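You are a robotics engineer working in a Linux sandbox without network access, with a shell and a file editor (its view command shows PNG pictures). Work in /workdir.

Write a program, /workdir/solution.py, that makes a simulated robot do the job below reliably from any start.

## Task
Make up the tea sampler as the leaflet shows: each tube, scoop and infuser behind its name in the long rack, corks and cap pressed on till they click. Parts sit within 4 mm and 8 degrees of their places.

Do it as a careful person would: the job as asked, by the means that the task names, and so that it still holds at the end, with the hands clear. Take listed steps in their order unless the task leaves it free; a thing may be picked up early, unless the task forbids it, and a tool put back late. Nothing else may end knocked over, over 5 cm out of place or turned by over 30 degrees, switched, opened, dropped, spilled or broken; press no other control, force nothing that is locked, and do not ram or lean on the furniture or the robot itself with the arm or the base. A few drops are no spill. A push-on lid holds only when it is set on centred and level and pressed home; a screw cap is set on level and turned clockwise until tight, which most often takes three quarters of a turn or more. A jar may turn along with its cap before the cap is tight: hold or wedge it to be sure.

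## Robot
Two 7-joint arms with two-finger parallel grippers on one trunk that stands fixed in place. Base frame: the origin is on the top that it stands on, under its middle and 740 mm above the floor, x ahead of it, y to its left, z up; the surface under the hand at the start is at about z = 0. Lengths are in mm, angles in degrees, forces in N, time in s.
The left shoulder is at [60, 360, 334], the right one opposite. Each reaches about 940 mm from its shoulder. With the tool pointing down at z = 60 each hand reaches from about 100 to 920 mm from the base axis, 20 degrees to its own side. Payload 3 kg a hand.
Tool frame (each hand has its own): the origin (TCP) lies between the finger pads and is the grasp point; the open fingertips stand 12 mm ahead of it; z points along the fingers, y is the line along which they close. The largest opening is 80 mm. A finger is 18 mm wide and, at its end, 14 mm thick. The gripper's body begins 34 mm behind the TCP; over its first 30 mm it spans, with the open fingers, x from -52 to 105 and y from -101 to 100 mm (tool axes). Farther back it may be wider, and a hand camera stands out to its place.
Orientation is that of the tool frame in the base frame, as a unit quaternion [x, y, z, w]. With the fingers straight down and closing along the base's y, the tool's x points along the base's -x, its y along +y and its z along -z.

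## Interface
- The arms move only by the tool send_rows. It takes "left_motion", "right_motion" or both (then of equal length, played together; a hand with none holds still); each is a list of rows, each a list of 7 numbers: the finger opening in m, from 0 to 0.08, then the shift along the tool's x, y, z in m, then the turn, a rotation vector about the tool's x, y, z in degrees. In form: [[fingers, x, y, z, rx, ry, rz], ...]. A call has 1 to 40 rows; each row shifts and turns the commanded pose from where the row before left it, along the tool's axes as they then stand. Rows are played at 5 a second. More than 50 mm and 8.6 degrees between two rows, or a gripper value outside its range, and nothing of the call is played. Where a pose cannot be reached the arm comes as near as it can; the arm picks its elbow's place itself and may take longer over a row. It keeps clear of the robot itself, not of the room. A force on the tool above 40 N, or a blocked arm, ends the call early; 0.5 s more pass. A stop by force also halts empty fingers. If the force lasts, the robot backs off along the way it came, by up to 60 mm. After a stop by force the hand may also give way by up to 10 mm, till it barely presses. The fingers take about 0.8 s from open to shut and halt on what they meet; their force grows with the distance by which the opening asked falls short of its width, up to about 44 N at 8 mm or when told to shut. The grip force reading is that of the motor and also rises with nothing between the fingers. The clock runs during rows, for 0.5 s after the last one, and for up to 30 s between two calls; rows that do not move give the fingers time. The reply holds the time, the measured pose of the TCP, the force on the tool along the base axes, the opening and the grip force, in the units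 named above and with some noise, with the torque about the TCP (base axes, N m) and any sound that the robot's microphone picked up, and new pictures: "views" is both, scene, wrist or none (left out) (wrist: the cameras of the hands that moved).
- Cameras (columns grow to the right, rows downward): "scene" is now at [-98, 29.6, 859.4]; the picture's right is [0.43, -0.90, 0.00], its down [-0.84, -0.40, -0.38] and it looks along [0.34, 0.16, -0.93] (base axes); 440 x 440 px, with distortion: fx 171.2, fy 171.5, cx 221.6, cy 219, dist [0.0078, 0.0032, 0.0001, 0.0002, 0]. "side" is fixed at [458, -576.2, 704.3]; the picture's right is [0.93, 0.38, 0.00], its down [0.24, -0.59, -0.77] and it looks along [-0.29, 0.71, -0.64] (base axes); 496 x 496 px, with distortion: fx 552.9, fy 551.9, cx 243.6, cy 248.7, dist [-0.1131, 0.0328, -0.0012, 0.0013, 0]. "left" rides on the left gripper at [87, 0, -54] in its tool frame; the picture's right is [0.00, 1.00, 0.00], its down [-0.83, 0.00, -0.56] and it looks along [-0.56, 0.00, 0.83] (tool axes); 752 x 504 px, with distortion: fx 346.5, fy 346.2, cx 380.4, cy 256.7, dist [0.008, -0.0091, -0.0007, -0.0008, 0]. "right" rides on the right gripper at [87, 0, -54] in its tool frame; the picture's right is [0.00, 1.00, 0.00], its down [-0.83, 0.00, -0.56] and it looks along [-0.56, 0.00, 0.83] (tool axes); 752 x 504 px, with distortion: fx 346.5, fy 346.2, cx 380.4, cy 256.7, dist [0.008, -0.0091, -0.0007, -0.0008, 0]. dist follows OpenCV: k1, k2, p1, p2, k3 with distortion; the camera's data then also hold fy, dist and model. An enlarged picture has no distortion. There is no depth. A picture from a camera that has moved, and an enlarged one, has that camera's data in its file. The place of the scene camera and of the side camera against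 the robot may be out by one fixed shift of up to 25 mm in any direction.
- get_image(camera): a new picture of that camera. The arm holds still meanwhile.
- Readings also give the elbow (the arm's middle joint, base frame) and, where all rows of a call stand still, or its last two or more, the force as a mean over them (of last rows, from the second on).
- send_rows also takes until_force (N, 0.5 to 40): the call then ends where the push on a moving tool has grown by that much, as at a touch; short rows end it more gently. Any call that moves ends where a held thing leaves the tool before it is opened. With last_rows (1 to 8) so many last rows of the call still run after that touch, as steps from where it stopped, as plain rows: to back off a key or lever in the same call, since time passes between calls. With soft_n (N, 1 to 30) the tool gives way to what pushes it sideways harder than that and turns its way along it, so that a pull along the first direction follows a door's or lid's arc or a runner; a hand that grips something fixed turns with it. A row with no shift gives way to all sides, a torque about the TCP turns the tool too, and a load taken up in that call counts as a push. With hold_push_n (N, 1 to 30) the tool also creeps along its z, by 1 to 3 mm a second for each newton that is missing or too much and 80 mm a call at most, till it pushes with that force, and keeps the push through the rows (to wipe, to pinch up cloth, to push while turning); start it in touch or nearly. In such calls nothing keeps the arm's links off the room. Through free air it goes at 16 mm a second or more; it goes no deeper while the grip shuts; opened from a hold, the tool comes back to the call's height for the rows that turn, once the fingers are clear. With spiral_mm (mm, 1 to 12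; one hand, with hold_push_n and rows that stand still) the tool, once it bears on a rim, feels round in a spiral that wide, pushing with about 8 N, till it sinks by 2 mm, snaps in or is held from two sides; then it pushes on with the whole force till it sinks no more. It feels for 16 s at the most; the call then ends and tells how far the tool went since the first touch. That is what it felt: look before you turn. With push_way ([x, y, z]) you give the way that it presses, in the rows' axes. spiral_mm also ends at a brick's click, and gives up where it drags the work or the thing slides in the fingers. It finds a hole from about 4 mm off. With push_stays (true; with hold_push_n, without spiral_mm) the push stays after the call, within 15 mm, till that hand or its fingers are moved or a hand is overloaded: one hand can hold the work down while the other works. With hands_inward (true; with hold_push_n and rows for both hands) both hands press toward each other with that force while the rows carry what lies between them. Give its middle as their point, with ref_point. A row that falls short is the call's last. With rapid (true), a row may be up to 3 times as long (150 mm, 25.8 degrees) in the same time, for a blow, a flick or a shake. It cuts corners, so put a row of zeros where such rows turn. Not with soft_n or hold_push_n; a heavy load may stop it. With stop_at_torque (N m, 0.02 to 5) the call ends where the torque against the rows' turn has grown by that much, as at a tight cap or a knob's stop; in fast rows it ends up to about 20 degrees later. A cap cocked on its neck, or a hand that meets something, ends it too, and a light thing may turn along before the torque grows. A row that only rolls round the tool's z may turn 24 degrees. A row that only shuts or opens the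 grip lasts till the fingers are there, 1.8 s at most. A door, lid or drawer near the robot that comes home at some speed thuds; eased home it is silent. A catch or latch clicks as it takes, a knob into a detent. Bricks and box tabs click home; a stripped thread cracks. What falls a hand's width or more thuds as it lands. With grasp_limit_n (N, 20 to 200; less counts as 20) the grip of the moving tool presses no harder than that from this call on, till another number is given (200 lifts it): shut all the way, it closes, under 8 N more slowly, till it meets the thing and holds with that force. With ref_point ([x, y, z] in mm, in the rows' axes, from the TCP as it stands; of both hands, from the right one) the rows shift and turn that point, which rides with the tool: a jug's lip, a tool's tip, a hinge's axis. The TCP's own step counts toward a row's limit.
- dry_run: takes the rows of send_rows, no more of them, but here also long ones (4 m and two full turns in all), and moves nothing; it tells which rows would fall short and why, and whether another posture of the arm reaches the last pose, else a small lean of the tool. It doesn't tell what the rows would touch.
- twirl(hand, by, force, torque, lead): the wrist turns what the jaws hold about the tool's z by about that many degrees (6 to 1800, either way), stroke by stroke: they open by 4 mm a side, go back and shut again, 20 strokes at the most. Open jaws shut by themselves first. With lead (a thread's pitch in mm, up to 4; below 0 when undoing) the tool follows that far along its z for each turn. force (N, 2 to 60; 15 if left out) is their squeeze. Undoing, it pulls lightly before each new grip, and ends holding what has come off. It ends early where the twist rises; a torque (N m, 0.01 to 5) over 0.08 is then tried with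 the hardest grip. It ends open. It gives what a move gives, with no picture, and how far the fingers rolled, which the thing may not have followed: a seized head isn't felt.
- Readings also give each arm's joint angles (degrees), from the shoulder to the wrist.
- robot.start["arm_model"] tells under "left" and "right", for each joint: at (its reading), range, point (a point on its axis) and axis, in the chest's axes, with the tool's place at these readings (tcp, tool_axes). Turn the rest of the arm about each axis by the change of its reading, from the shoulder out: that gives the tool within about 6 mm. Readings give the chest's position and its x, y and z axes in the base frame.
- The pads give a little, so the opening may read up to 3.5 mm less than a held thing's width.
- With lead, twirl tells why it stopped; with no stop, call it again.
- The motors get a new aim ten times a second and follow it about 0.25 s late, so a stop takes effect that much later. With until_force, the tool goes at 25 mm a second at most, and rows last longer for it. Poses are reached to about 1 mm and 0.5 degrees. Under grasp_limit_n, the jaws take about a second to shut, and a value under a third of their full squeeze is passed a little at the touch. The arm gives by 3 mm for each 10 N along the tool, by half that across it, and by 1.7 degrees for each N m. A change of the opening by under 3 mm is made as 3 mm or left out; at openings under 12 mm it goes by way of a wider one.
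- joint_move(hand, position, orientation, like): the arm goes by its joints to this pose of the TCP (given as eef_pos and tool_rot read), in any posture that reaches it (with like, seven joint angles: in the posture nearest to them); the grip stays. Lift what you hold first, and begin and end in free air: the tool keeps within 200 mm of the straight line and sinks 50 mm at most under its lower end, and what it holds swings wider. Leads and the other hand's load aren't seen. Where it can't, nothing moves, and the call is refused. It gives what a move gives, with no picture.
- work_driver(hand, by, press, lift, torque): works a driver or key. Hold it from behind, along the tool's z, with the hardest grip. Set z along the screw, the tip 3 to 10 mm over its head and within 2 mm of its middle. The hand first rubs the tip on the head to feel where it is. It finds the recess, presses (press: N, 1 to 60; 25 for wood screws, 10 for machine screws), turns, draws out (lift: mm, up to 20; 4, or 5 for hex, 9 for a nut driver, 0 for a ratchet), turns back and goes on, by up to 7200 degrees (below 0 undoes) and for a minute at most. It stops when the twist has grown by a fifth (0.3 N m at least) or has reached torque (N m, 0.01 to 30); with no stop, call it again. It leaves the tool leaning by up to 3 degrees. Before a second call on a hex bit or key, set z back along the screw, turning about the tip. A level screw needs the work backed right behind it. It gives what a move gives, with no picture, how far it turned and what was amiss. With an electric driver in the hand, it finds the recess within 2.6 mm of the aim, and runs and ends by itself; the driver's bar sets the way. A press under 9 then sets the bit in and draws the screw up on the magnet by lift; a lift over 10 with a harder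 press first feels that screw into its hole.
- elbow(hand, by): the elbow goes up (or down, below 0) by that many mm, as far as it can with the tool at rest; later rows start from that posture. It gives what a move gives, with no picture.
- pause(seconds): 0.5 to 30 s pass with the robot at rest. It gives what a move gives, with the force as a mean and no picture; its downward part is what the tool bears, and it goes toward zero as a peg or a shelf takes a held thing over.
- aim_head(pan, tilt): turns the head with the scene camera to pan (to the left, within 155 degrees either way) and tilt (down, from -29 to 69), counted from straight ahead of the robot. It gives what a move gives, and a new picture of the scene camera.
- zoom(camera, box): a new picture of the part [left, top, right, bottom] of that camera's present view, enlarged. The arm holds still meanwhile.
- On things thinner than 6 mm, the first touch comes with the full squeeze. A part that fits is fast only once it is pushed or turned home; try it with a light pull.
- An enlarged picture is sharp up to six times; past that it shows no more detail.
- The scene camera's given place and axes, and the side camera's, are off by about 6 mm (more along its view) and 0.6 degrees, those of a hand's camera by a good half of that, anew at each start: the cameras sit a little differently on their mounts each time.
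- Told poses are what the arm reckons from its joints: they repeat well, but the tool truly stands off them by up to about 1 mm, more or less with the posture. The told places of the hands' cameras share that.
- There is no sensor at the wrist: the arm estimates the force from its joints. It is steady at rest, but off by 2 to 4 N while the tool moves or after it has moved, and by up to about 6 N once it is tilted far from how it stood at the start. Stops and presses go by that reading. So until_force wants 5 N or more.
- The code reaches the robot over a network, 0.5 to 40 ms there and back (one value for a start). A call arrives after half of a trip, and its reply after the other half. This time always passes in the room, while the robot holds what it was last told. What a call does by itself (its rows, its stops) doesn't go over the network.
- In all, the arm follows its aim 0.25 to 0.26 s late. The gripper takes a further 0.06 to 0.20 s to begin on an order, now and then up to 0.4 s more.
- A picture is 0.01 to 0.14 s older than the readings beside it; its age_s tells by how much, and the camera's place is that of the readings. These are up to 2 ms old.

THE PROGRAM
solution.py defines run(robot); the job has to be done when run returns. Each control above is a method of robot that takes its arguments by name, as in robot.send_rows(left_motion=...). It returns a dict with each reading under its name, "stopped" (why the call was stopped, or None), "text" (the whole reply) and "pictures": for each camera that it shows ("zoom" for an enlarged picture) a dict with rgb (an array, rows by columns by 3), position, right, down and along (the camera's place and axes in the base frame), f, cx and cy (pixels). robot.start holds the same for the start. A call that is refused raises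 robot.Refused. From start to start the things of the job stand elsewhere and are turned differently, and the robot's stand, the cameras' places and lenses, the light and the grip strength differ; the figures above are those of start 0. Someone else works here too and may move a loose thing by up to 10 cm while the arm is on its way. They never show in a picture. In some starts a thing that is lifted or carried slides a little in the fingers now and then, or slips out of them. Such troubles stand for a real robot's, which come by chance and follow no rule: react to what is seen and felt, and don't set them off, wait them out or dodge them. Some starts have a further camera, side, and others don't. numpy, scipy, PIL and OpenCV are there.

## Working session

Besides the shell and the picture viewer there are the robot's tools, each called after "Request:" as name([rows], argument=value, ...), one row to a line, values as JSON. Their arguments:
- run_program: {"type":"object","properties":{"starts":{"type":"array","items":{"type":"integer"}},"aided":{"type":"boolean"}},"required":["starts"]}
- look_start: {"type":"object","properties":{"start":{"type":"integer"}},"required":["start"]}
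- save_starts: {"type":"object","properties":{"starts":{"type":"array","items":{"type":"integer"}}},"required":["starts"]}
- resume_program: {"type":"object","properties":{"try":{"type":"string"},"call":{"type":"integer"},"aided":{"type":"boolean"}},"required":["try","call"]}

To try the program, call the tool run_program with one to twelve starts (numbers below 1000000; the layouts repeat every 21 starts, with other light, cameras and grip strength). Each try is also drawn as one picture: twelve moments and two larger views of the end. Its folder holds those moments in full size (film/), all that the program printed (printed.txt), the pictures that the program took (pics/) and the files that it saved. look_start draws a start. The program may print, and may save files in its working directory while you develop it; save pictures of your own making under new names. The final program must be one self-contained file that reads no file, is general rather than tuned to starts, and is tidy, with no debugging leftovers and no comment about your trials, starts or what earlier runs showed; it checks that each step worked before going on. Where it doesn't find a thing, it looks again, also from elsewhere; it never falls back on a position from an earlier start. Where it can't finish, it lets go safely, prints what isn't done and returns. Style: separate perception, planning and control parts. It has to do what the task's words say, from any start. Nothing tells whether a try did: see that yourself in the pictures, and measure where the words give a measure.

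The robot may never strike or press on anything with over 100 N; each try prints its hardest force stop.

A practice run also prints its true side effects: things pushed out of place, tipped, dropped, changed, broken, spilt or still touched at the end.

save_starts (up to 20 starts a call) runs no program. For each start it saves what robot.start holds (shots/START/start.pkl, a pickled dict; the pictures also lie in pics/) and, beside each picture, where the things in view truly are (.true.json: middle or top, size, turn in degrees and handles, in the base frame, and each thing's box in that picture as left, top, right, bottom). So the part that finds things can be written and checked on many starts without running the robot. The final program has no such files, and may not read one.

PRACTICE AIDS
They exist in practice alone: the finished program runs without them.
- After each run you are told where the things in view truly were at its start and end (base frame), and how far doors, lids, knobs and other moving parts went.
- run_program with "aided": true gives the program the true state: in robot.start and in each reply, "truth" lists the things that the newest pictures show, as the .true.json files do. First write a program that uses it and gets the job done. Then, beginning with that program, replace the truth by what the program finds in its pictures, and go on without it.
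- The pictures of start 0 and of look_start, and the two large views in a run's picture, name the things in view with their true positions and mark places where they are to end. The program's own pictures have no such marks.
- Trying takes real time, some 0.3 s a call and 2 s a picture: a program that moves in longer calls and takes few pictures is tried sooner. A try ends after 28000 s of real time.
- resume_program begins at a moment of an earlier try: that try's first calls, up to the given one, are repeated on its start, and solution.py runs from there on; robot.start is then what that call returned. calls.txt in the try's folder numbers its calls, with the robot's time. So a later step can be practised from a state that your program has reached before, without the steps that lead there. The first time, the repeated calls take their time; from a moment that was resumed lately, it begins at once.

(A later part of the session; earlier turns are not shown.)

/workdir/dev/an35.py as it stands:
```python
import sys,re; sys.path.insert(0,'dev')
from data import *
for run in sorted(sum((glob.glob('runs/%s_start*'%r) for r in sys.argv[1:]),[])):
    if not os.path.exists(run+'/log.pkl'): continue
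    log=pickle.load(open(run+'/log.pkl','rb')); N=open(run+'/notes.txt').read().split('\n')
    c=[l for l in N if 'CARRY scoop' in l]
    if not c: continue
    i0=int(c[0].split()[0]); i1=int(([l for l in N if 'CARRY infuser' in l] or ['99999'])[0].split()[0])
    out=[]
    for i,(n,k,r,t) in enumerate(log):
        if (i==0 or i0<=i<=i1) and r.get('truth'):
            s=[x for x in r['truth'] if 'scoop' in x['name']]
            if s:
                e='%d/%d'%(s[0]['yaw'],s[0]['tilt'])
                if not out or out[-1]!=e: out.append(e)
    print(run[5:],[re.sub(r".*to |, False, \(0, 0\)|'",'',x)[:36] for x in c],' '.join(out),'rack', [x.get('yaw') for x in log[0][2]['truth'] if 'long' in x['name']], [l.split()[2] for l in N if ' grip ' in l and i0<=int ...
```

Request:
run_program(starts=[65,66,67,69,70,75,76,78,82,83], aided=true)

```text
start 65: the program ran to its end; ended at 904 s after 647 calls; force stops 0; side effects: none; picture: runs/020_start65/film.png
truly, at the start (base frame, mm): sampler rack middle [308.0, 224.0, 21.0], turned -87.0 degrees; mint tube middle [273.0, -127.0, 56.0], turned -123.0 degrees; rose tube middle [334.0, 486.0, 56.0], turned -82.0 degrees; chamomile tube middle [333.0, -193.0, 56.0], turned -99.0 degrees; lavender tube middle [343.0, 602.0, 56.0], turned -108.0 degrees; marigold tube middle [265.0, -184.0, 56.0], turned -75.0 degrees; cornflower tube middle [410.0, 597.0, 56.0], turned -84.0 degrees; rosehip tube middle [338.0, 544.0, 56.0], turned -97.0 degrees; cinnamon tube middle [281.0, -69.0, 56.0], turned -114.0 degrees; tea scoop middle [406.0, 539.0, 60.0], turned -94.0 degrees; stick infuser middle [340.0, -136.0, 56.0], turned -98.0 degrees; cork stopper middle [152.0, 448.0, 14.0], turned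 -68.0 degrees; cork stopper middle [173.0, 193.0, 14.0], turned 37.0 degrees; cork stopper middle [399.0, 270.0, 14.0], turned 31.0 degrees; cork stopper middle [418.0, 187.0, 14.0], turned 15.0 degrees; cork stopper middle [177.0, 88.0, 14.0], turned -143.0 degrees
truly, at the end (base frame, mm): sampler rack middle [308.0, 224.0, 21.0], turned -87.0 degrees; mint tube middle [303.0, 349.0, 62.0], turned -60.0 degrees; rose tube middle [304.0, 313.0, 62.0], turned -133.0 degrees; chamomile tube middle [306.0, 277.0, 62.0], turned -6.0 degrees; lavender tube middle [307.0, 243.0, 62.0], turned 165.0 degrees; marigold tube middle [308.0, 206.0, 62.0], turned -177.0 degrees; cornflower tube middle [310.0, 170.0, 62.0], turned -90.0 degrees; rosehip tube middle [311.0, 135.0, 62.0], turned -146.0 degrees; cinnamon tube middle [313.0, 99.0, 62.0], turned -51.0 degrees; tea scoop middle [302.0, 386.0, 66.0], turned -87.0 degrees; stick infuser middle [315.0, 61.0, 62.0], turned -72.0 degrees; cork stopper middle [313.0, 99.0, 114.0], turned 1.0 degrees; cork stopper middle [306.0, 277.0, 114.0], turned 25.0 degrees; cork stopper middle [304.0, 313.0, 114.0], turned -12.0 degrees; cork stopper middle [307.0, 243.0, 114.0], turned 36.0 degrees; cork stopper middle [308.0, 206.0, 114.0], turned -156.0 degrees
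The tea sampler is made up.

start 66: the program ran to its end; ended at 1030 s after 696 calls; force stops 0; side effects: none; picture: runs/020_start66/film.png
truly, at the start (base frame, mm): sampler rack middle [260.0, 320.0, 21.0], turned -90.0 degrees; mint tube middle [280.0, -13.0, 56.0], turned -115.0 degrees; rose tube middle [164.0, 587.0, 56.0], turned -68.0 degrees; chamomile tube middle [348.0, -72.0, 56.0], turned -91.0 degrees; lavender tube middle [143.0, 701.0, 56.0], turned -94.0 degrees; marigold tube middle [280.0, -71.0, 56.0], turned -67.0 degrees; cornflower tube middle [210.0, 713.0, 56.0], turned -70.0 degrees; rosehip tube middle [154.0, 644.0, 56.0], turned -83.0 degrees; cinnamon tube middle [280.0, 45.0, 56.0], turned -106.0 degrees; tea scoop middle [220.0, 656.0, 60.0], turned -80.0 degrees; stick infuser middle [348.0, -14.0, 56.0], turned -90.0 degrees; cork stopper middle [528.0, 556.0, 14.0], turned 165.0 degrees; cork stopper middle [380.0, 111.0, 14.0], turned 141.0 degrees; cork stopper middle [420.0, 190.0, 14.0], turned 129.0 degrees; cork stopper middle [417.0, 521.0, 14.0], turned 150.0 degrees; cork stopper middle [88.0, 79.0, 14.0], turned 91.0 degrees
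truly, at the end (base frame, mm): sampler rack middle [260.0, 320.0, 21.0], turned -90.0 degrees; mint tube middle [260.0, 446.0, 62.0], turned 177.0 degrees; rose tube middle [260.0, 410.0, 62.0], turned -25.0 degrees; chamomile tube middle [259.0, 373.0, 62.0], turned 74.0 degrees; lavender tube middle [260.0, 338.0, 62.0], turned 66.0 degrees; marigold tube middle [259.0, 303.0, 62.0], turned 39.0 degrees; cornflower tube middle [260.0, 266.0, 62.0], turned -177.0 degrees; rosehip tube middle [260.0, 231.0, 62.0], turned -179.0 degrees; cinnamon tube middle [260.0, 194.0, 62.0], turned -90.0 degrees; tea scoop middle [260.0, 483.0, 66.0], turned -91.0 degrees; stick infuser middle [259.0, 157.0, 62.0], turned -76.0 degrees; cork stopper middle [260.0, 446.0, 114.0], turned 67.0 degrees; cork stopper middle [260.0, 266.0, 114.0], turned 156.0 degrees; cork stopper middle [260.0, 338.0, 114.0], turned -140.0 degrees; cork stopper middle [260.0, 410.0, 114.0], turned 153.0 degrees; cork stopper middle [260.0, 231.0, 114.0], turned 14.0 degrees
The tea sampler is made up.

start 67: the program ran to its end; ended at 996 s after 675 calls; force stops 0; side effects: none; picture: runs/020_start67/film.png
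truly, at the start (base frame, mm): sampler rack middle [277.0, 242.0, 21.0], turned -86.0 degrees; mint tube middle [267.0, -60.0, 56.0], turned -112.0 degrees; rose tube middle [294.0, 512.0, 56.0], turned -55.0 degrees; chamomile tube middle [338.0, -114.0, 56.0], turned -88.0 degrees; lavender tube middle [248.0, 618.0, 56.0], turned -81.0 degrees; marigold tube middle [270.0, -118.0, 56.0], turned -64.0 degrees; cornflower tube middle [311.0, 645.0, 56.0], turned -57.0 degrees; rosehip tube middle [271.0, 565.0, 56.0], turned -70.0 degrees; cinnamon tube middle [264.0, -2.0, 56.0], turned -103.0 degrees; tea scoop middle [334.0, 592.0, 60.0], turned -67.0 degrees; stick infuser middle [335.0, -56.0, 56.0], turned -87.0 degrees; cork stopper middle [169.0, 93.0, 14.0], turned 120.0 degrees; cork stopper middle [404.0, 278.0, 14.0], turned -22.0 degrees; cork stopper middle [88.0, 223.0, 14.0], turned 176.0 degrees; cork stopper middle [402.0, 17.0, 14.0], turned -39.0 degrees; cork stopper middle [374.0, 159.0, 14.0], turned 149.0 degrees
truly, at the end (base frame, mm): sampler rack middle [277.0, 242.0, 21.0], turned -86.0 degrees; mint tube middle [268.0, 368.0, 62.0], turned 28.0 degrees; rose tube middle [270.0, 331.0, 62.0], turned -95.0 degrees; chamomile tube middle [273.0, 296.0, 62.0], turned -24.0 degrees; lavender tube middle [276.0, 260.0, 62.0], turned -154.0 degrees; marigold tube middle [278.0, 223.0, 62.0], turned 16.0 degrees; cornflower tube middle [282.0, 189.0, 62.0], turned -143.0 degrees; rosehip tube middle [284.0, 152.0, 62.0], turned -161.0 degrees; cinnamon tube middle [287.0, 116.0, 62.0], turned -99.0 degrees; tea scoop middle [265.0, 405.0, 66.0], turned -85.0 degrees; stick infuser middle [290.0, 79.0, 62.0], turned -56.0 degrees;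 cork stopper middle [276.0, 260.0, 114.0], turned 120.0 degrees; cork stopper middle [268.0, 368.0, 114.0], turned -12.0 degrees; cork stopper middle [270.0, 331.0, 114.0], turned 172.0 degrees; cork stopper middle [278.0, 223.0, 114.0], turned -4.0 degrees; cork stopper middle [273.0, 296.0, 114.0], turned 109.0 degrees
SETBACK cap infuser 938 the cap lies otherwise
The tea sampler is made up.

start 69: the program ran to its end; ended at 1038 s after 665 calls; force stops 0; side effects: none; picture: runs/020_start69/film.png
truly, at the start (base frame, mm): sampler rack middle [266.0, 19.0, 21.0], turned -88.0 degrees; mint tube middle [272.0, -291.0, 56.0], turned -118.0 degrees; rose tube middle [341.0, 274.0, 56.0], turned -69.0 degrees; chamomile tube middle [337.0, -352.0, 56.0], turned -94.0 degrees; lavender tube middle [323.0, 389.0, 56.0], turned -95.0 degrees; marigold tube middle [269.0, -349.0, 56.0], turned -70.0 degrees; cornflower tube middle [390.0, 399.0, 56.0], turned -71.0 degrees; rosehip tube middle [332.0, 331.0, 56.0], turned -84.0 degrees; cinnamon tube middle [275.0, -233.0, 56.0], turned -109.0 degrees; tea scoop middle [399.0, 342.0, 60.0], turned -81.0 degrees; stick infuser middle [340.0, -294.0, 56.0], turned -93.0 degrees; cork stopper middle [357.0, 97.0, 14.0], turned 129.0 degrees; cork stopper middle [150.0, -29.0, 14.0], turned -69.0 degrees; cork stopper middle [141.0, 256.0, 14.0], turned -40.0 degrees; cork stopper middle [138.0, 92.0, 14.0], turned -117.0 degrees; cork stopper middle [386.0, -65.0, 14.0], turned -17.0 degrees
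truly, at the end (base frame, mm): sampler rack middle [266.0, 19.0, 21.0], turned -88.0 degrees; mint tube middle [262.0, 146.0, 62.0], turned 124.0 degrees; rose tube middle [264.0, 110.0, 62.0], turned -67.0 degrees; chamomile tube middle [264.0, 74.0, 62.0], turned -146.0 degrees; lavender tube middle [266.0, 36.0, 62.0], turned -74.0 degrees; marigold tube middle [267.0, 2.0, 62.0], turned -128.0 degrees; cornflower tube middle [268.0, -34.0, 62.0], turned -139.0 degrees; rosehip tube middle [270.0, -71.0, 62.0], turned -52.0 degrees; cinnamon tube middle [270.0, -107.0, 62.0], turned -137.0 degrees; tea scoop middle [399.0, 342.0, 60.0], turned -81.0 degrees; stick infuser middle [340.0, -294.0, 56.0], turned -93.0 degrees; cork stopper middle [264.0, 74.0, 114.0], turned 110.0 degrees; cork stopper middle [267.0, 2.0, 114.0], turned -91.0 degrees; cork stopper middle [270.0, -71.0, 114.0], turned 144.0 degrees; cork stopper middle [264.0, 110.0, 114.0], turned -130.0 degrees; cork stopper middle [268.0, -34.0, 114.0], turned -3.0 degrees
SETBACK lavender lavender 242 stopped in row 4 (right hand): the held thing left
SETBACK cork cinnamon 803 no cork found that can be brought to its place
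SETBACK cork cinnamon 845 no cork found that can be brought to its place
SETBACK cork cinnamon 890 no cork found that can be brought to its place
SETBACK cork cinnamon 932 no cork found that can be brought to its place
SETBACK cork cinnamon 973 no cork found that can be brought to its place
SETBACK cork cinnamon 1017 no cork found that can be brought to its place
Stopped: no cork found that can be brought to its place
Not done: cork to the cinnamon hole; scoop to the scoop hole; infuser to the infuser hole; cap to the infuser hole

start 70: the program ran to its end; ended at 908 s after 640 calls; force stops 0; side effects: none; picture: runs/020_start70/film.png
truly, at the start (base frame, mm): sampler rack middle [228.0, -20.0, 21.0], turned -83.0 degrees; mint tube middle [263.0, -346.0, 56.0], turned -124.0 degrees; rose tube middle [246.0, 235.0, 56.0], turned -90.0 degrees; chamomile tube middle [322.0, -413.0, 56.0], turned -100.0 degrees; lavender tube middle [271.0, 349.0, 56.0], turned -116.0 degrees; marigold tube middle [254.0, -403.0, 56.0], turned -76.0 degrees; cornflower tube middle [337.0, 334.0, 56.0], turned -92.0 degrees; rosehip tube middle [258.0, 292.0, 56.0], turned -105.0 degrees; cinnamon tube middle [272.0, -288.0, 56.0], turned -115.0 degrees; tea scoop middle [325.0, 278.0, 60.0], turned -102.0 degrees; stick infuser middle [330.0, -356.0, 56.0], turned -99.0 degrees; cork stopper middle [331.0, -35.0, 14.0], turned 81.0 degrees; cork stopper middle [455.0, -86.0, 14.0], turned 157.0 degrees; cork stopper middle [352.0, 147.0, 14.0], turned 90.0 degrees; cork stopper middle [419.0, -261.0, 14.0], turned 91.0 degrees; cork stopper middle [85.0, -125.0, 14.0], turned -17.0 degrees
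truly, at the end (base frame, mm): sampler rack middle [228.0, -20.0, 21.0], turned -83.0 degrees; mint tube middle [212.0, 104.0, 62.0], turned 114.0 degrees; rose tube middle [216.0, 68.0, 62.0], turned -97.0 degrees; chamomile tube middle [221.0, 34.0, 62.0], turned 117.0 degrees; lavender tube middle [226.0, -2.0, 62.0], turned -168.0 degrees; marigold tube middle [231.0, -38.0, 62.0], turned -173.0 degrees; cornflower tube middle [235.0, -74.0, 62.0], turned -124.0 degrees; rosehip tube middle [240.0, -110.0, 62.0], turned 22.0 degrees; cinnamon tube middle [244.0, -145.0, 62.0], turned -137.0 degrees; tea scoop middle [208.0, 142.0, 66.0], turned -81.0 degrees; stick infuser middle [249.0, -181.0, 62.0], turned -104.0 degrees; cork stopper middle [226.0, -2.0, 114.0], turned 68.0 degrees; cork stopper middle [235.0, -74.0, 114.0], turned 128.0 degrees; cork stopper middle [212.0, 104.0, 114.0], turned 98.0 degrees; cork stopper middle [244.0, -145.0, 114.0], turned 60.0 degrees; cork stopper middle [231.0, -37.0, 115.0], turned -21.0 degrees
SETBACK cap infuser 820 the cap lies otherwise
The tea sampler is made up.

start 75: the program ran to its end; ended at 1005 s after 581 calls; force stops 0; side effects: none; picture: runs/020_start75/film.png
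truly, at the start (base frame, mm): sampler rack middle [267.0, 103.0, 21.0], turned -89.0 degrees; mint tube middle [287.0, -219.0, 56.0], turned -102.0 degrees; rose tube middle [300.0, 423.0, 56.0], turned -105.0 degrees; chamomile tube middle [366.0, -260.0, 56.0], turned -78.0 degrees; lavender tube middle [352.0, 526.0, 56.0], turned -131.0 degrees; marigold tube middle [300.0, -276.0, 56.0], turned -54.0 degrees; cornflower tube middle [413.0, 496.0, 56.0], turned -107.0 degrees; rosehip tube middle [326.0, 475.0, 56.0], turned -120.0 degrees; cinnamon tube middle [274.0, -163.0, 56.0], turned -93.0 degrees; tea scoop middle [387.0, 444.0, 60.0], turned -117.0 degrees; stick infuser middle [353.0, -204.0, 56.0], turned -77.0 degrees; cork stopper middle [168.0, 398.0, 14.0], turned -70.0 degrees; cork stopper middle [358.0, 141.0, 14.0], turned -2.0 degrees; cork stopper middle [114.0, 23.0, 14.0], turned -39.0 degrees; cork stopper middle [88.0, 84.0, 14.0], turned 109.0 degrees; cork stopper middle [402.0, -46.0, 14.0], turned -100.0 degrees
truly, at the end (base frame, mm): sampler rack middle [267.0, 103.0, 21.0], turned -89.0 degrees; mint tube middle [263.0, 229.0, 62.0], turned -117.0 degrees; rose tube middle [264.0, 193.0, 62.0], turned -73.0 degrees; chamomile tube middle [266.0, 158.0, 62.0], turned -16.0 degrees; lavender tube middle [266.0, 121.0, 62.0], turned 110.0 degrees; marigold tube middle [267.0, 85.0, 62.0], turned 16.0 degrees; cornflower tube middle [268.0, 49.0, 62.0], turned -120.0 degrees; rosehip tube middle [269.0, 14.0, 62.0], turned 134.0 degrees; cinnamon tube middle [270.0, -23.0, 62.0], turned -97.0 degrees; tea scoop middle [387.0, 444.0, 60.0], turned -117.0 degrees; stick infuser middle [353.0, -204.0, 56.0], turned -77.0 degrees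; cork stopper middle [168.0, 398.0, 14.0], turned -70.0 degrees; cork stopper middle [264.0, 193.0, 114.0], turned -28.0 degrees; cork stopper middle [266.0, 121.0, 114.0], turned -148.0 degrees; cork stopper middle [267.0, 85.0, 114.0], turned 27.0 degrees; cork stopper middle [268.0, 49.0, 114.0], turned -84.0 degrees
SETBACK cork cinnamon 730 no cork found that can be brought to its place
SETBACK cork cinnamon 771 no cork found that can be brought to its place
SETBACK cork cinnamon 815 no cork found that can be brought to its place
SETBACK cork cinnamon 861 no cork found that can be brought to its place
SETBACK cork cinnamon 905 no cork found that can be brought to its place
SETBACK cork cinnamon 987 no way there
SETBACK cork cinnamon 987 no cork found that can be brought to its place
Stopped: no cork found that can be brought to its place
Not done: cork to the cinnamon hole; scoop to the scoop hole; infuser to the infuser hole; cap to the infuser hole

start 76: the program ran to its end; ended at 1248 s after 764 calls; force stops 0; side effects: none; picture: runs/020_start76/film.png
truly, at the start (base frame, mm): sampler rack middle [276.0, 120.0, 21.0], turned -81.0 degrees; mint tube middle [296.0, -209.0, 56.0], turned -103.0 degrees; rose tube middle [306.0, 404.0, 56.0], turned -62.0 degrees; chamomile tube middle [374.0, -251.0, 56.0], turned -79.0 degrees; lavender tube middle [274.0, 516.0, 56.0], turned -88.0 degrees; marigold tube middle [308.0, -265.0, 56.0], turned -55.0 degrees; cornflower tube middle [340.0, 534.0, 56.0], turned -64.0 degrees; rosehip tube middle [290.0, 460.0, 56.0], turned -77.0 degrees; cinnamon tube middle [283.0, -152.0, 56.0], turned -94.0 degrees; tea scoop middle [355.0, 478.0, 60.0], turned -74.0 degrees; stick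 infuser middle [362.0, -194.0, 56.0], turned -78.0 degrees; cork stopper middle [172.0, 454.0, 14.0], turned 39.0 degrees; cork stopper middle [121.0, 41.0, 14.0], turned -143.0 degrees; cork stopper middle [454.0, 55.0, 14.0], turned -105.0 degrees; cork stopper middle [454.0, 309.0, 14.0], turned -45.0 degrees; cork stopper middle [97.0, 225.0, 14.0], turned -69.0 degrees
truly, at the end (base frame, mm): sampler rack middle [276.0, 120.0, 21.0], turned -81.0 degrees; mint tube middle [255.0, 244.0, 62.0], turned -168.0 degrees; rose tube middle [261.0, 208.0, 62.0], turned -68.0 degrees; chamomile tube middle [267.0, 174.0, 62.0], turned -25.0 degrees; lavender tube middle [273.0, 137.0, 62.0], turned 176.0 degrees; marigold tube middle [278.0, 102.0, 62.0], turned 15.0 degrees; cornflower tube middle [284.0, 67.0, 62.0], turned -145.0 degrees; rosehip tube middle [289.0, 31.0, 62.0], turned -161.0 degrees; cinnamon tube middle [296.0, -4.0, 62.0], turned -70.0 degrees; tea scoop middle [359.0, 481.0, 60.0], turned -68.0 degrees; stick infuser middle [362.0, -194.0, 56.0], turned -78.0 degrees; cork stopper middle [296.0, -4.0, 114.0], turned 64.0 degrees; cork stopper middle [273.0, 137.0, 114.0], turned -150.0 degrees; cork stopper middle [278.0, 102.0, 114.0], turned -61.0 degrees; cork stopper middle [255.0, 244.0, 114.0], turned 1.0 degrees; cork stopper middle [261.0, 208.0, 114.0], turned -75.0 degrees
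SETBACK scoop scoop 815 out of reach
SETBACK scoop scoop 917 out of reach
SETBACK scoop scoop 1014 out of reach
SETBACK scoop scoop 1113 out of reach
SETBACK scoop scoop 1212 out of reach
SETBACK scoop scoop 1240 the scoop is not where it was put
Stopped: the scoop is not where it was put
Not done: scoop to the scoop hole; infuser to the infuser hole; cap to the infuser hole

start 78: the program crashed; ended at 806 s after 553 calls; force stops 0; side effects: ts scoop is still touched; picture: runs/020_start78/film.png
truly, at the start (base frame, mm): sampler rack middle [288.0, 229.0, 21.0], turned -94.0 degrees; mint tube middle [304.0, -90.0, 56.0], turned -139.0 degrees; rose tube middle [341.0, 490.0, 56.0], turned -71.0 degrees; chamomile tube middle [343.0, -170.0, 56.0], turned -115.0 degrees; lavender tube middle [327.0, 605.0, 56.0], turned -97.0 degrees; marigold tube middle [281.0, -143.0, 56.0], turned -91.0 degrees; cornflower tube middle [395.0, 613.0, 56.0], turned -73.0 degrees; rosehip tube middle [334.0, 548.0, 56.0], turned -86.0 degrees; cinnamon tube middle [328.0, -37.0, 56.0], turned -130.0 degrees; tea scoop middle [402.0, 556.0, 60.0], turned -83.0 degrees; stick infuser middle [367.0, -117.0, 56.0], turned -114.0 degrees; cork stopper middle [431.0, 224.0, 14.0], turned 121.0 degrees; cork stopper middle [182.0, 511.0, 14.0], turned 118.0 degrees; cork stopper middle [119.0, 185.0, 14.0], turned 107.0 degrees; cork stopper middle [386.0, 93.0, 14.0], turned 27.0 degrees; cork stopper middle [402.0, 292.0, 14.0], turned -91.0 degrees
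truly, at the end (base frame, mm): sampler rack middle [288.0, 229.0, 21.0], turned -94.0 degrees; mint tube middle [296.0, 354.0, 62.0], turned -53.0 degrees; rose tube middle [294.0, 318.0, 62.0], turned -105.0 degrees; chamomile tube middle [292.0, 282.0, 62.0], turned -29.0 degrees; lavender tube middle [289.0, 246.0, 62.0], turned -161.0 degrees; marigold tube middle [286.0, 210.0, 62.0], turned -20.0 degrees; cornflower tube middle [284.0, 175.0, 62.0], turned -168.0 degrees; rosehip tube middle [282.0, 139.0, 62.0], turned -85.0 degrees; cinnamon tube middle [280.0, 104.0, 62.0], turned -119.0 degrees; tea scoop middle [299.0, 392.0, 204.0], turned -95.0 degrees; stick infuser middle [367.0, -117.0, 56.0], turned -114.0 degrees; cork stopper middle [289.0, 246.0, 114.0], turned 138.0 degrees; cork stopper middle [296.0, 354.0, 114.0], turned 84.0 degrees; cork stopper middle [286.0, 210.0, 114.0], turned 87.0 degrees; cork stopper middle [284.0, 175.0, 114.0], turned 35.0 degrees; cork stopper middle [292.0, 282.0, 114.0], turned -134.0 degrees
Traceback (most recent call last):
  File "solution.py", line 2016, in run
    try: _run(spy)
         ~~~~^^^^^
  File "solution.py", line 1983, in run
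    Job(robot).run()
    ~~~~~~~~~~~~~~^^
  File "solution.py", line 1970, in run
    self.persist(self.deliver, *step)
    ~~~~~~~~~~~~^^^^^^^^^^^^^^^^^^^^^
  File "solution.py", line 1954, in persist
    return action(*arguments)
  File "solution.py", line 1941, in deliver
    self.worker.carry(part, carry)
    ~~~~~~~~~~~~~~~~~^^^^^^^^^^^^^
  File "solution.py", line 1806, in carry
    self.set_down(part, carry.hold, carry.put, carry.target)
    ~~~~~~~~~~~~~^^^^^^^^^^^^^^^^^^^^^^^^^^^^^^^^^^^^^^^^^^^
  File "solution.py", line 1784, in set_down
    target = self.bring(part, hold, stance, target)
  File "solution.py", line 1734, in bring
    target, support = self.sight_target(part, target, view, [hold.body(view.tcp, view.tool_axes)])
                      ~~~~~~~~~~~~~~~~~^^^^^^^^^^^^^^^^^^^^^^^^^^^^^^^^^^^^^^^^^^^^^^^^^^^^^^^^^^^
  File "solution.py", line 1611, in sight_target
    pose, support = locate_rack([view], scene, target.hole, screens + scene.screens(part))
                    ~~~~~~~~~~~^^^^^^^^^^^^^^^^^^^^^^^^^^^^^^^^^^^^^^^^^^^^^^^^^^^^^^^^^^^
  File "solution.py", line 827, in locate_rack
    rims = Outline.join([holes_outline([hole], 40), holes_outline(near)])
                                                    ~~~~~~~~~~~~~^^^^^^
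  File "solution.py", line 326, in holes_outline
    return Outline.join([Outline.circle(np.array([HOLES[name][0], 0, RACK_TOP]), HOLES[name][1] - 0.1, count)
           ~~~~~~~~~~~~^^^^^^^^^^^^^^^^^^^^^^^^^^^^^^^^^^^^^^^^^^^^^^^^^^^^^^^^^^^^^^^^^^^^^^^^^^^^^^^^^^^^^^
  File "solution.py", line 234, in join
    return Outline(*(np.concatenate([getattr(o, name) for o in outlines]) for name in ("points", "along", "lighter")))
  File "solution.py", line 234, in <genexpr>
    return Outline(*(np.concatenate([getattr(o, name) for o in outlines]) for name in ("points", "along", "lighter")))
                     ~~~~~~~~~~~~~~^^^^^^^^^^^^^^^^^^^^^^^^^^^^^^^^^^^^^^
ValueError: need at least one array to concatenate

start 82: the program ran to its end; ended at 1069 s after 787 calls; force stops 0; side effects: none; picture: runs/020_start82/film.png
truly, at the start (base frame, mm): sampler rack middle [261.0, -32.0, 21.0], turned 82.0 degrees; mint tube middle [298.0, -391.0, 56.0], turned -96.0 degrees; rose tube middle [298.0, 250.0, 56.0], turned -91.0 degrees; chamomile tube middle [381.0, -423.0, 56.0], turned -72.0 degrees; lavender tube middle [325.0, 363.0, 56.0], turned -117.0 degrees; marigold tube middle [317.0, -445.0, 56.0], turned -48.0 degrees; cornflower tube middle [392.0, 347.0, 56.0], turned -93.0 degrees; rosehip tube middle [312.0, 306.0, 56.0], turned -106.0 degrees; cinnamon tube middle [278.0, -336.0, 56.0], turned -87.0 degrees; tea scoop middle [378.0, 290.0, 60.0], turned -103.0 degrees; stick infuser middle [362.0, -368.0, 56.0], turned -71.0 degrees; cork stopper middle [207.0, 356.0, 14.0], turned -25.0 degrees; cork stopper middle [45.0, 80.0, 14.0], turned 113.0 degrees; cork stopper middle [209.0, 262.0, 14.0], turned -9.0 degrees; cork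 stopper middle [396.0, 13.0, 14.0], turned 101.0 degrees; cork stopper middle [448.0, -222.0, 14.0], turned -24.0 degrees
truly, at the end (base frame, mm): sampler rack middle [261.0, -32.0, 21.0], turned 82.0 degrees; mint tube middle [244.0, -157.0, 62.0], turned -89.0 degrees; rose tube middle [249.0, -121.0, 62.0], turned 6.0 degrees; chamomile tube middle [253.0, -86.0, 62.0], turned 5.0 degrees; lavender tube middle [258.0, -50.0, 62.0], turned -65.0 degrees; marigold tube middle [263.0, -15.0, 62.0], turned 65.0 degrees; cornflower tube middle [268.0, 21.0, 62.0], turned -170.0 degrees; rosehip tube middle [273.0, 57.0, 62.0], turned -70.0 degrees; cinnamon tube middle [277.0, 93.0, 62.0], turned -41.0 degrees; tea scoop middle [412.0, 282.0, 10.0], turned 157.0 degrees; stick infuser middle [362.0, -368.0, 56.0], turned -71.0 degrees; cork stopper middle [277.0, 93.0, 114.0], turned 67.0 degrees; cork stopper middle [263.0, -15.0, 114.0], turned 120.0 degrees; cork stopper middle [273.0, 57.0, 114.0], turned 43.0 degrees; cork stopper middle [258.0, -50.0, 114.0], turned 64.0 degrees; cork stopper middle [244.0, -157.0, 114.0], turned -54.0 degrees
SETBACK scoop scoop 882 the part doesn't go in
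SETBACK scoop scoop 948 the scoop is not where it was put
SETBACK scoop scoop 969 no scoop found that can be brought to its place
SETBACK scoop scoop 1000 no scoop found that can be brought to its place
SETBACK scoop scoop 1030 no scoop found that can be brought to its place
SETBACK scoop scoop 1062 no scoop found that can be brought to its place
Stopped: no scoop found that can be brought to its place
Not done: scoop to the scoop hole; infuser to the infuser hole; cap to the infuser hole

start 83: the program ran to its end; ended at 1466 s after 811 calls; force stops 0; side effects: none; picture: runs/020_start83/film.png
truly, at the start (base frame, mm): sampler rack middle [260.0, 28.0, 21.0], turned -91.0 degrees; mint tube middle [318.0, -323.0, 56.0], turned -86.0 degrees; rose tube middle [387.0, 284.0, 56.0], turned -71.0 degrees; chamomile tube middle [405.0, -341.0, 56.0], turned -62.0 degrees; lavender tube middle [373.0, 399.0, 56.0], turned -97.0 degrees; marigold tube middle [346.0, -374.0, 56.0], turned -38.0 degrees; cornflower tube middle [440.0, 407.0, 56.0], turned -73.0 degrees; rosehip tube middle [380.0, 342.0, 56.0], turned -86.0 degrees; cinnamon tube middle [290.0, -272.0, 56.0], turned -77.0 degrees; tea scoop middle [447.0, 350.0, 60.0], turned -83.0 degrees; stick infuser middle [377.0, -290.0, 56.0], turned -61.0 degrees; cork stopper middle [461.0, 140.0, 14.0], turned -55.0 degrees; cork stopper middle [93.0, -22.0, 14.0], turned 85.0 degrees; cork stopper middle [144.0, -15.0, 14.0], turned 113.0 degrees; cork stopper middle [431.0, -115.0, 14.0], turned -4.0 degrees; cork stopper middle [104.0, -110.0, 14.0], turned 173.0 degrees
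truly, at the end (base frame, mm): sampler rack middle [260.0, 28.0, 21.0], turned -91.0 degrees; mint tube middle [263.0, 155.0, 62.0], turned 153.0 degrees; rose tube middle [262.0, 118.0, 62.0], turned -72.0 degrees; chamomile tube middle [262.0, 82.0, 62.0], turned -32.0 degrees; lavender tube middle [260.0, 46.0, 62.0], turned -158.0 degrees; marigold tube middle [259.0, 9.0, 62.0], turned -60.0 degrees; cornflower tube middle [259.0, -26.0, 62.0], turned 135.0 degrees; rosehip tube middle [258.0, -61.0, 62.0], turned -87.0 degrees; cinnamon tube middle [257.0, -98.0, 62.0], turned -54.0 degrees; tea scoop middle [447.0, 350.0, 60.0], turned -83.0 degrees; stick infuser middle [377.0, -290.0, 56.0], turned -61.0 degrees; cork stopper middle [263.0, 155.0, 114.0], turned -31.0 degrees; cork stopper middle [260.0, 46.0, 114.0], turned 67.0 degrees; cork stopper middle [262.0, 82.0, 114.0], turned 116.0 degrees; cork stopper middle [259.0, -26.0, 114.0], turned 14.0 degrees; cork stopper middle [258.0, -61.0, 114.0], turned -164.0 degrees
SETBACK cork rose 467 the cork is not where it was
SETBACK cork cinnamon 761 no way there
SETBACK cork cinnamon 812 no way there
SETBACK cork cinnamon 863 no way there
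SETBACK cork cinnamon 928 stopped (right hand): the held thing left the tool
SETBACK cork cinnamon 988 the cork is not where it was
SETBACK cork cinnamon 1144 no cork found that can be brought to its place
SETBACK cork cinnamon 1229 the cork is not where it was
SETBACK cork cinnamon 1432 no cork found that can be brought to its place
Stopped: no cork found that can be brought to its place
Not done: cork to the cinnamon hole; scoop to the scoop hole; infuser to the infuser hole; cap to the infuser hole
```

```bash
cd /workdir; for s in 78 82; do echo == $s; sed -n '/CARRY scoop/,$p' runs/020_start$s/notes.txt | grep -v route | cut -c1-150 | head -64; done; grep -h attitude runs/020_*/notes.txt
```

```text
== 78
495 CARRY scoop [401. 556.   6.] to scoop ('left', 25, False, (0, 0)) 60.0 63.0 0.51 1.0 1.0
499 see scoop [ 0.2 -0.4 -0.1] 0.71
502 see scoop [-0.5  0.4 -0.2] 0.62
506 grip 24.8 [-0.1 -0.3  0.3] [-0.21  0.39  0.02] 31.7
514 rack [-0.1  0.8  0. ] 1.0
518 rack [0.1 0.1 0. ] 0.78
520 feel (0.0, 0.0) [-0.2 -0.4  0.2] [ 0.7 -1.2  1.9]
523 see scoop [ 0.5 -0.4 -0.2] 0.6
531 attitude (array([0.2, 0.1, 6.3]), np.float64(0.97))
531 CARRY scoop [298. 392.  12.] to scoop ('right', 5, False, (0, 0)) -120.0 -120.0 0.71 1.0 1.0
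542 see scoop [-0.2 -0.7 -0.2] 1.0
545 see scoop [-0.4  0.2 -0.7] 1.0
549 grip 25.0 [0.  0.2 0.1] [-1.49  0.63 -0.51] 31.5
553 real 1619 cpu 133
== 82
540 CARRY scoop [377. 289.   6.] to scoop ('left', 0, False, (0, 0)) 90.0 90.0 0.63 1.0 1.0
546 see scoop [ 0.1  1.3 -0.2] 1.0
549 see scoop [ 0.4 -0.1 -0.2] 0.79
553 grip 25.8 [-0.4  0.5  0.4] [1.53 1.97 2.94] 29.9
557 rack [ 0.8 -1.3  0. ] 1.0
561 rack [-0.1 -0.   0. ] 1.0
563 feel (0.0, 0.0) [ 0.3 -1.1 30.5] [1.7 0.7 2.7]
566 feel (-1.7, 0.0) [-0.3 -2.  29.9] [1.3 0.7 4.4]
569 feel (1.7, 0.0) [-0.1  1.6 30.2] [ 2.5 -0.1  3.7]
572 feel (-0.8, -1.6) [ 1.6 -1.4 30.2] [ 0.3 -0.3  1.3]
575 feel (-0.8, 1.6) [-1.5 -1.1 29.9] [1.4 1.1 2.6]
578 feel (0.8, -1.6) [ 1.6  0.2 30.2] [ 2.5 -1.5  3. ]
581 feel (0.8, 1.6) [-1.5  1.4 30.1] [1.7 0.9 2.3]
584 feel (-2.6, -1.6) [ 1.9 -3.3 29.9] [2.4 0.7 1.6]
587 feel (-2.6, 1.6) [-1.3 -2.3 29.7] [ 3.3 -0.3  3.5]
590 feel (2.6, -1.6) [ 1.9  2.5 29.8] [0.2 0.8 3.8]
593 feel (2.6, 1.6) [-1.4  2.7 29.9] [ 3.4 -0.5  2.3]
596 feel (-3.4, 0.0) [-0.1 -3.6 29.4] [ 1.7 -0.8  2.4]
599 feel (3.4, 0.0) [ 0.2  3.6 29.6] [-0.3  1.2  2.5]
602 feel (0.0, -3.2) [ 3.5 -0.4 29.6] [2.2 1.4 1.4]
605 feel (0.0, 3.2) [-3.1  0.2 29.4] [ 2.  -0.2  2.7]
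608 feel (-1.7, -3.2) [ 3.1 -2.  29.2] [1.9 0.5 2. ]
611 feel (-1.7, 3.2) [-3.1 -1.7 29.1] [2.6 1.  0.3]
614 feel (1.7, -3.2) [ 3.4  0.6 28.9] [1.8 1.8 1.4]
617 feel (1.7, 3.2) [-3.3  2.4 28.7] [3.  0.  3.1]
620 feel (-4.2, -1.6) [ 0.4 -4.6 28.5] [1.7 0.4 1.3]
623 feel (-4.2, 1.6) [-2.8 -4.5 28.4] [2.4 1.2 2.2]
626 feel (4.2, -1.6) [ 1.6  3.7 28.8] [ 1.4 -0.1  2.4]
629 feel (4.2, 1.6) [-1.2  4.2 28.7] [3.3 1.1 0.8]
632 feel (-5.1, 0.0) [-1.3 -5.1 28.1] [ 0.7 -0.6  0.8]
635 feel (5.1, 0.0) [ 0.3  4.8 28.5] [ 4.4 -0.8  1.1]
638 feel (-3.4, -3.2) [ 2.4 -4.1 28.4] [ 2.9 -1.2  2.3]
641 feel (-3.4, 3.2) [-3.7 -3.4 27.9] [3.3 0.8 1.9]
644 feel (3.4, -3.2) [ 3.6  2.  28.1] [ 3.2 -1.1  0.5]
647 feel (3.4, 3.2) [-2.7  3.9 27.8] [1.3 1.1 0.5]
650 feel (-0.8, -4.8) [ 5.1 -1.4 27.3] [3.2 1.1 4.6]
653 feel (-0.8, 4.8) [-4.3 -0.7 26.6] [2.6 1.  3.2]
656 feel (0.8, -4.8) [ 4.6  0.1 27.3] [2.6 0.1 4.1]
659 feel (0.8, 4.8) [-4.4  1.3 27. ] [2.8 0.6 2.4]
662 feel (-6.0, -1.6) [ 0.9 -6.5 26.3] [2.9 0.9 1.3]
665 feel (-6.0, 1.6) [-2.4 -5.7 25.3] [ 1.6  1.4 -0.2]
666 SETBACK ('scoop', 'scoop') the part doesn't go in
677 feel (0.0, 0.0) [ 0.2 -0.3 14.4] [1.8 1.1 2.1]
680 feel (-1.7, 0.0) [ 0.3  2.4 14.4] [1.6 0.6 2. ]
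683 feel (1.7, 0.0) [-0.8 -1.9 14. ] [2.8 1.7 2.8]
686 feel (-0.8, -1.6) [-1.8  1.6 14. ] [ 1.1 -0.5  2.5]
689 feel (-0.8, 1.6) [ 1.4  1.  13.5] [2.1 0.6 1.6]
692 feel (0.8, -1.6) [-2.  -0.3 13.4] [2.4 0.5 2.4]
695 feel (0.8, 1.6) [ 1.3 -0.4 13. ] [ 2.3  1.3 -0.4]
698 feel (-2.6, -1.6) [-1.3  3.7 12.6] [2.5 3.4 1.4]
701 feel (-2.6, 1.6) [ 2.   2.6 12.4] [ 1.8 -0.1  1.1]
704 feel (2.6, -1.6) [-2.  -1.2 12. ] [2.1 1.3 1.4]
707 feel (2.6, 1.6) [ 0.8 -1.9 11.5] [2.8 1.5 1.9]
710 feel (-3.4, 0.0) [ 0.1  3.5 10.9] [1.4 1.6 0.4]
713 see scoop [ 1.4  3.2 -0.2] 0.15
716 see scoop [ 3.1 -0.9  0. ] 0.31
718 see scoop [-4.8  1.6  0. ] 0.44
720 see scoop [-3.3  1.3 -0. ] 0.31
720 SETBACK ('scoop', 'scoop') the scoop is not where it was put
734 again 18 [([469.0, 169.0, 14.0], False)]
734 SETBACK ('scoop', 'scoop') no scoop found that can be brought to its place
751 again 18 [([469.0, 169.0, 14.0], False)]
751 SETBACK ('scoop', 'scoop') no scoop found that can be brought to its place
768 again 18 [([469.0, 169.0, 14.0], False)]
591 attitude (array([-2.1,  0.1,  2.9]), np.float64(0.96))
643 attitude (array([ 0.2, -0.1,  1.5]), np.float64(1.0))
600 attitude (array([-0.9,  0.2,  0.5]), np.float64(0.88))
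551 attitude (array([-0.5,  0.5,  0.4]), np.float64(0.56))
531 attitude (array([0.2, 0.1, 6.3]), np.float64(0.97))
```

```bash
cd /workdir && python3 dev/an35.py 020 | cut -c1-420; sed -n '/CARRY scoop/,$p' runs/020_start76/notes.txt | grep -v route | cut -c1-250 | head -70
```

```text
020_start65 ['scoop (left, 25) 60.0 60.0 0.55 1.0 '] -94/0 -94/2 -93/3 -92/4 -90/4 -89/3 -88/3 -87/3 rack [] ['24.6']
020_start66 ['scoop (left, 25) 75.0 75.0 0.57 1.0 '] -80/0 -84/1 -87/0 -88/0 -89/1 -90/0 -91/0 -91/1 -91/2 -91/0 rack [] ['25.3']
020_start67 ['scoop (left, -45) -105.0 -105.0 0.2 '] -67/0 -66/1 -85/1 -85/2 -85/3 -85/0 rack [] ['25.1']
020_start70 ['scoop (right, 0) -120.0 -120.0 1.0 1'] -102/0 -102/2 -82/2 -81/0 rack [] ['24.7']
020_start76 ['scoop (left, -60) -120.0 -117.0 0.2 ', 'scoop (left, -60) -120.0 -117.0 0.2 ', 'scoop (left, -60) -120.0 -117.0 0.2 ', 'scoop (left, -60) -120.0 -117.0 0.2 ', 'scoop (left, -60) -120.0 -117.0 0.2 '] -74/0 -73/2 -76/2 -76/23 -61/2 -73/2 -73/0 -73/2 -73/3 -76/3 -76/22 -73/3 -73/0 -72/2 -72/3 -80/3 -75/24 -72/3 -72/0 -70/2 -70/3 -77/3 -76/13 -73/24 -70/3 -69/3 -70/3 -69/3 -69/1 -69/0 -68/3 -71/24 -68/3 -67
020_start78 ['scoop (left, 25) 60.0 63.0 0.51 1.0 ', 'scoop (right, 5) -120.0 -120.0 0.71 '] -83/0 -83/1 -83/2 -88/2 -89/2 -89/1 -90/2 -90/3 -90/0 -90/1 -89/1 -95/1 rack [] ['24.8', '25.0']
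020_start82 ['scoop (left, 0) 90.0 90.0 0.63 1.0 1'] -103/0 -103/1 -104/1 82/1 82/2 81/2 82/2 81/2 81/3 81/4 81/5 81/6 80/7 80/8 80/9 80/10 80/11 79/12 79/13 79/14 79/12 79/13 79/12 79/14 79/13 79/14 78/15 79/15 78/15 78/16 79/14 79/15 78/15 78/16 78/18 78/20 78/19 78/20 167/19 -149/19 -128/18 -108/19 -108/20 -108/21 -108/22 -108/23 -108/24 -108/25 -109/25 -109/26 -109/27 -109/28 157/86 rack [] ['25.8']
537 CARRY scoop [356. 479.   6.] to scoop ('left', -60, False, (0, 0)) -120.0 -117.0 0.2 1.0 0.0
542 see scoop [-0.2  0.2 -0.2] 1.0
545 see scoop [-0.1 -0.5 -0.4] 0.92
549 grip 24.4 [-0.6  0.2 -0.4] [-0.78 -1.05  1.51] 38.9
552 REFUSED joint_move it found no way there; nothing moved
554 SHORT ["left hand out of reach, approached as far as the arm can: row 6 (row 6: the arm would meet the robot's body; short by 18.0 mm and 3.0 degrees)"]
554 SETBACK ('scoop', 'scoop') out of reach
561 feel (0.0, 0.0) [-0.1  0.2  1.3] [-0.7 -0.7  2.4]
564 see scoop [ 0.4  0.2 -0.3] 0.81
585 again 19 [([182.0, -127.0, 12.0], False)]
585 CARRY scoop [356. 478.   6.] to scoop ('left', -60, False, (0, 0)) -120.0 -117.0 0.2 1.0 0.0
590 see scoop [ 0.1  0.6 -0.2] 1.0
593 see scoop [ 0.  -0.6 -0.3] 0.9
597 grip 24.4 [-0.2 -0.3  0.7] [-0.84 -2.31  2.38] 38.8
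600 REFUSED joint_move it found no way there; nothing moved
602 SHORT ["left hand out of reach, approached as far as the arm can: row 7 (row 7: the arm would meet the robot's body; short by 18.0 mm and 3.0 degrees)"]
602 SETBACK ('scoop', 'scoop') out of reach
608 feel (0.0, 0.0) [0.1 0.9 1.2] [-1.  -1.7  1.2]
611 see scoop [ 2.9  0.4 -0.2] 0.77
631 again 19 [([182.0, -127.0, 13.0], False)]
631 CARRY scoop [359. 479.   6.] to scoop ('left', -60, False, (0, 0)) -120.0 -117.0 0.2 1.0 0.0
636 see scoop [ 0.   0.2 -0.2] 1.0
639 see scoop [-0.1 -0.3 -0.4] 0.92
643 grip 24.4 [ 0.6 -0.1 -0.6] [-0.44 -1.16  1.51] 38.7
646 REFUSED joint_move it found no way there; nothing moved
648 SHORT ["left hand out of reach, approached as far as the arm can: row 6 (row 6: the arm would meet the robot's body; short by 10.0 mm and 2.0 degrees)"]
648 SETBACK ('scoop', 'scoop') out of reach
654 feel (0.0, 0.0) [0.4 1.3 0.8] [ 0.  -2.3  1.8]
657 see scoop [ 1.5 -0.1 -0.3] 0.81
677 again 19 [([182.0, -127.0, 13.0], False)]
677 CARRY scoop [360. 479.   6.] to scoop ('left', -60, False, (0, 0)) -120.0 -117.0 0.2 1.0 0.0
682 see scoop [ 0.2  0.5 -0.2] 1.0
685 see scoop [-0.3 -0.5 -0.3] 0.9
689 grip 24.4 [-0.6  0.4 -0.2] [-0.96 -0.96  1.45] 39.1
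693 REFUSED joint_move it found no way there; nothing moved
695 SHORT ["left hand out of reach, approached as far as the arm can: row 3 (row 3: the arm would meet the robot's body; short by 10.0 mm and 1.0 degrees)"]
695 SETBACK ('scoop', 'scoop') out of reach
701 feel (0.0, 0.0) [-0.4  0.7  0.3] [ 0.9 -2.4  1. ]
704 see scoop [ 1.6 -0.1 -0.4] 0.79
724 again 19 [([182.0, -127.0, 13.0], False)]
724 CARRY scoop [362. 478.   6.] to scoop ('left', -60, False, (0, 0)) -120.0 -117.0 0.2 1.0 0.0
729 see scoop [ 0.   0.4 -0.2] 1.0
732 see scoop [-0.1 -0.2 -0.3] 0.88
736 grip 24.1 [ 0.4 -0.   0. ] [-1.59 -2.53  1.88] 38.7
739 REFUSED joint_move it found no way there; nothing moved
741 SHORT ["left hand out of reach, approached as far as the arm can: row 6 (row 6: the arm would meet the robot's body; short by 8.0 mm and 1.0 degrees)"]
741 SETBACK ('scoop', 'scoop') out of reach
747 feel (0.0, 0.0) [-0.1  0.1  0.3] [ 0.1 -2.4  1.6]
750 see scoop [-2.9  0.1 -0.1] 0.21
756 see scoop [0.5 2.  0. ] 0.1
758 see scoop [0.6 0.2 0. ] 0.25
760 see scoop [-0.4 -1.5  0. ] 0.19
760 SETBACK ('scoop', 'scoop') the scoop is not where it was put
764 real 2328 cpu 319
```

```bash
cd /workdir && sed -n '/to cinnamon/,$p' runs/020_start83/notes.txt | tail -n +8 | awk '/route/{printf "%s:%s ",$3,$4; next} {print}' | cut -c1-330 | tail -44; echo; grep -h "EARLY\|CARRY cork\|SETB" runs/020_start75/notes.txt | cut -c1-150 | tail -9;  grep -h "again" runs/020_start75/notes.txt | cut -c1-150 | tail -7
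```

```text
562 CARRY cork [ -17. -129.    0.] to cinnamon ('right', -20, False, (0, 0)) -120.0 -54.0 0.43 1.0 1.0
right:1 564 see cork [-0. -0.  0.] 0.95
567 see cork [0.2 0.1 0.3] 0.81
571 grip 25.9 [-0.1  0.3 -0. ] [ 1.26 -0.55  4.14] 41.9
right:3 574 REFUSED joint_move it found no way there; nothing moved
right:1 576 REFUSED joint_move it found no way there; nothing moved
right:1 577 REFUSED joint_move it found no way there; nothing moved
right:2 578 REFUSED joint_move it found no way there; nothing moved
right:2 579 REFUSED joint_move it found no way there; nothing moved
right:2 580 REFUSED joint_move it found no way there; nothing moved
581 SETBACK ('cork', 'cinnamon') no way there
right:2 588 feel (0.0, 0.0) [-0.  0.  1.] [ 0.2 -2.5  4.4]
591 see cork [-0.   0.3  0.2] 0.92
592 CARRY cork [ -17. -128.    0.] to cinnamon ('right', -20, False, (0, 0)) -120.0 117.0 0.43 1.0 0.96
right:1 594 see cork [-0.1 -0.5  0. ] 0.9
597 see cork [0.1 0.5 0.4] 0.92
601 grip 25.9 [-0.3  0.5 -0. ] [ 1.23 -1.93  5.76] 42.0
right:None right:None right:3 604 STOPPED joint_move stopped (right hand): the held thing left the tool; the commanded pose is now the measured one
604 HEARD thud
604 POSTURE [  32.  -25.   23.  163. -155.  -22.  -21.] [  46.  -33.   50.  162. -147.  -27.    7.]
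604 SETBACK ('cork', 'cinnamon') stopped (right hand): the held thing left the tool; the commanded pose is now the measured one
right:5 left:2 left:1 left:1 left:2 right:1 right:1 right:1 624 again 19 [([182.0, -145.0, 13.0], False), ([498.0, 351.0, 14.0], True)]
624 CARRY cork [510. 357.  14.] to None ('left', 25, False, (0, 0)) -27.0 -30.0 0.56 1.0 1.0
right:2 left:2 629 see cork [-0.6  0.   0. ] 0.23
632 see cork [-4.   0.3  0.4] 0.32
632 lie 0.26 0.34 Place(foot=array([505.36721555, 337.97517073,  13.25643386]), yaw=np.float64(121.51033178114625), hole=None, depth=0.0, lying=True)
632 SETBACK ('cork', 'cinnamon') the cork is not where it was
left:1 left:2 left:1 left:1 right:1 right:1 right:1 648 again 18 [([182.0, -145.0, 13.0], False)]
right:2 left:2 left:1 left:1 left:2 right:2 right:1 right:1 666 again 18 [([182.0, -145.0, 13.0], False)]
right:1 left:2 left:3 left:1 left:1 right:3 right:1 right:2 686 again 18 [([182.0, -145.0, 13.0], False)]
right:2 left:2 left:3 left:1 left:1 right:5 right:1 right:1 708 again 18 [([182.0, -145.0, 13.0], False)]
708 SETBACK ('cork', 'cinnamon') no cork found that can be brought to its place
right:2 left:2 left:1 left:1 left:2 right:1 right:1 right:1 725 again 19 [([182.0, -145.0, 13.0], False), ([431.0, -311.0, 14.0], True)]
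725 CARRY cork [ 443. -305.   14.] to None ('right', 0, False, (0, 0)) -177.0 -180.0 0.11 0.54 1.0
right:1 727 see cork [-1.1 -0.8 -0. ] 0.25
730 see cork [0.1 0.4 0.1] 0.23
730 lie 0.22 0.5 Place(foot=array([ 441.51426563, -324.72169212,   13.3554775 ]), yaw=np.float64(128.76962446888442), hole=None, depth=0.0, lying=True)
730 SETBACK ('cork', 'cinnamon') the cork is not where it was
right:2 left:2 left:1 left:1 left:2 right:1 right:1 right:1 749 again 18 [([182.0, -145.0, 13.0], False)]
right:2 left:2 left:1 left:1 left:2 right:2 right:1 right:1 767 again 18 [([182.0, -145.0, 13.0], False)]
right:1 left:2 left:3 left:1 left:1 right:3 right:1 right:2 787 again 18 [([182.0, -145.0, 13.0], False)]
right:2 left:2 left:3 left:1 left:1 right:5 right:1 right:1 809 again 18 [([182.0, -145.0, 13.0], False)]
809 SETBACK ('cork', 'cinnamon') no cork found that can be brought to its place
right:2 811 real 2640 cpu 476

439 CARRY cork [  29. -153.    0.] to rosehip ('left', 15, False, (0, 0)) -135.0 -63.0 0.74 1.0 1.0
472 SETBACK ('cork', 'cinnamon') no cork found that can be brought to its place
489 SETBACK ('cork', 'cinnamon') no cork found that can be brought to its place
506 SETBACK ('cork', 'cinnamon') no cork found that can be brought to its place
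523 SETBACK ('cork', 'cinnamon') no cork found that can be brought to its place
540 SETBACK ('cork', 'cinnamon') no cork found that can be brought to its place
557 CARRY cork [167. 398.  -0.] to None ('left', -50, False, (4, 3)) 24.0 99.0 0.06 1.0 1.0
579 SETBACK ('cork', 'cinnamon') no way there
579 SETBACK ('cork', 'cinnamon') no cork found that can be brought to its place
489 again 19 [([167.0, 397.0, 13.0], False), ([138.0, -25.0, 13.0], False)]
506 again 19 [([167.0, 398.0, 13.0], False), ([138.0, -24.0, 13.0], False)]
523 again 19 [([167.0, 398.0, 13.0], False), ([138.0, -25.0, 13.0], False)]
540 again 19 [([167.0, 398.0, 13.0], False), ([138.0, -24.0, 13.0], False)]
557 again 19 [([167.0, 398.0, 13.0], False), ([138.0, -24.0, 13.0], False)]
```

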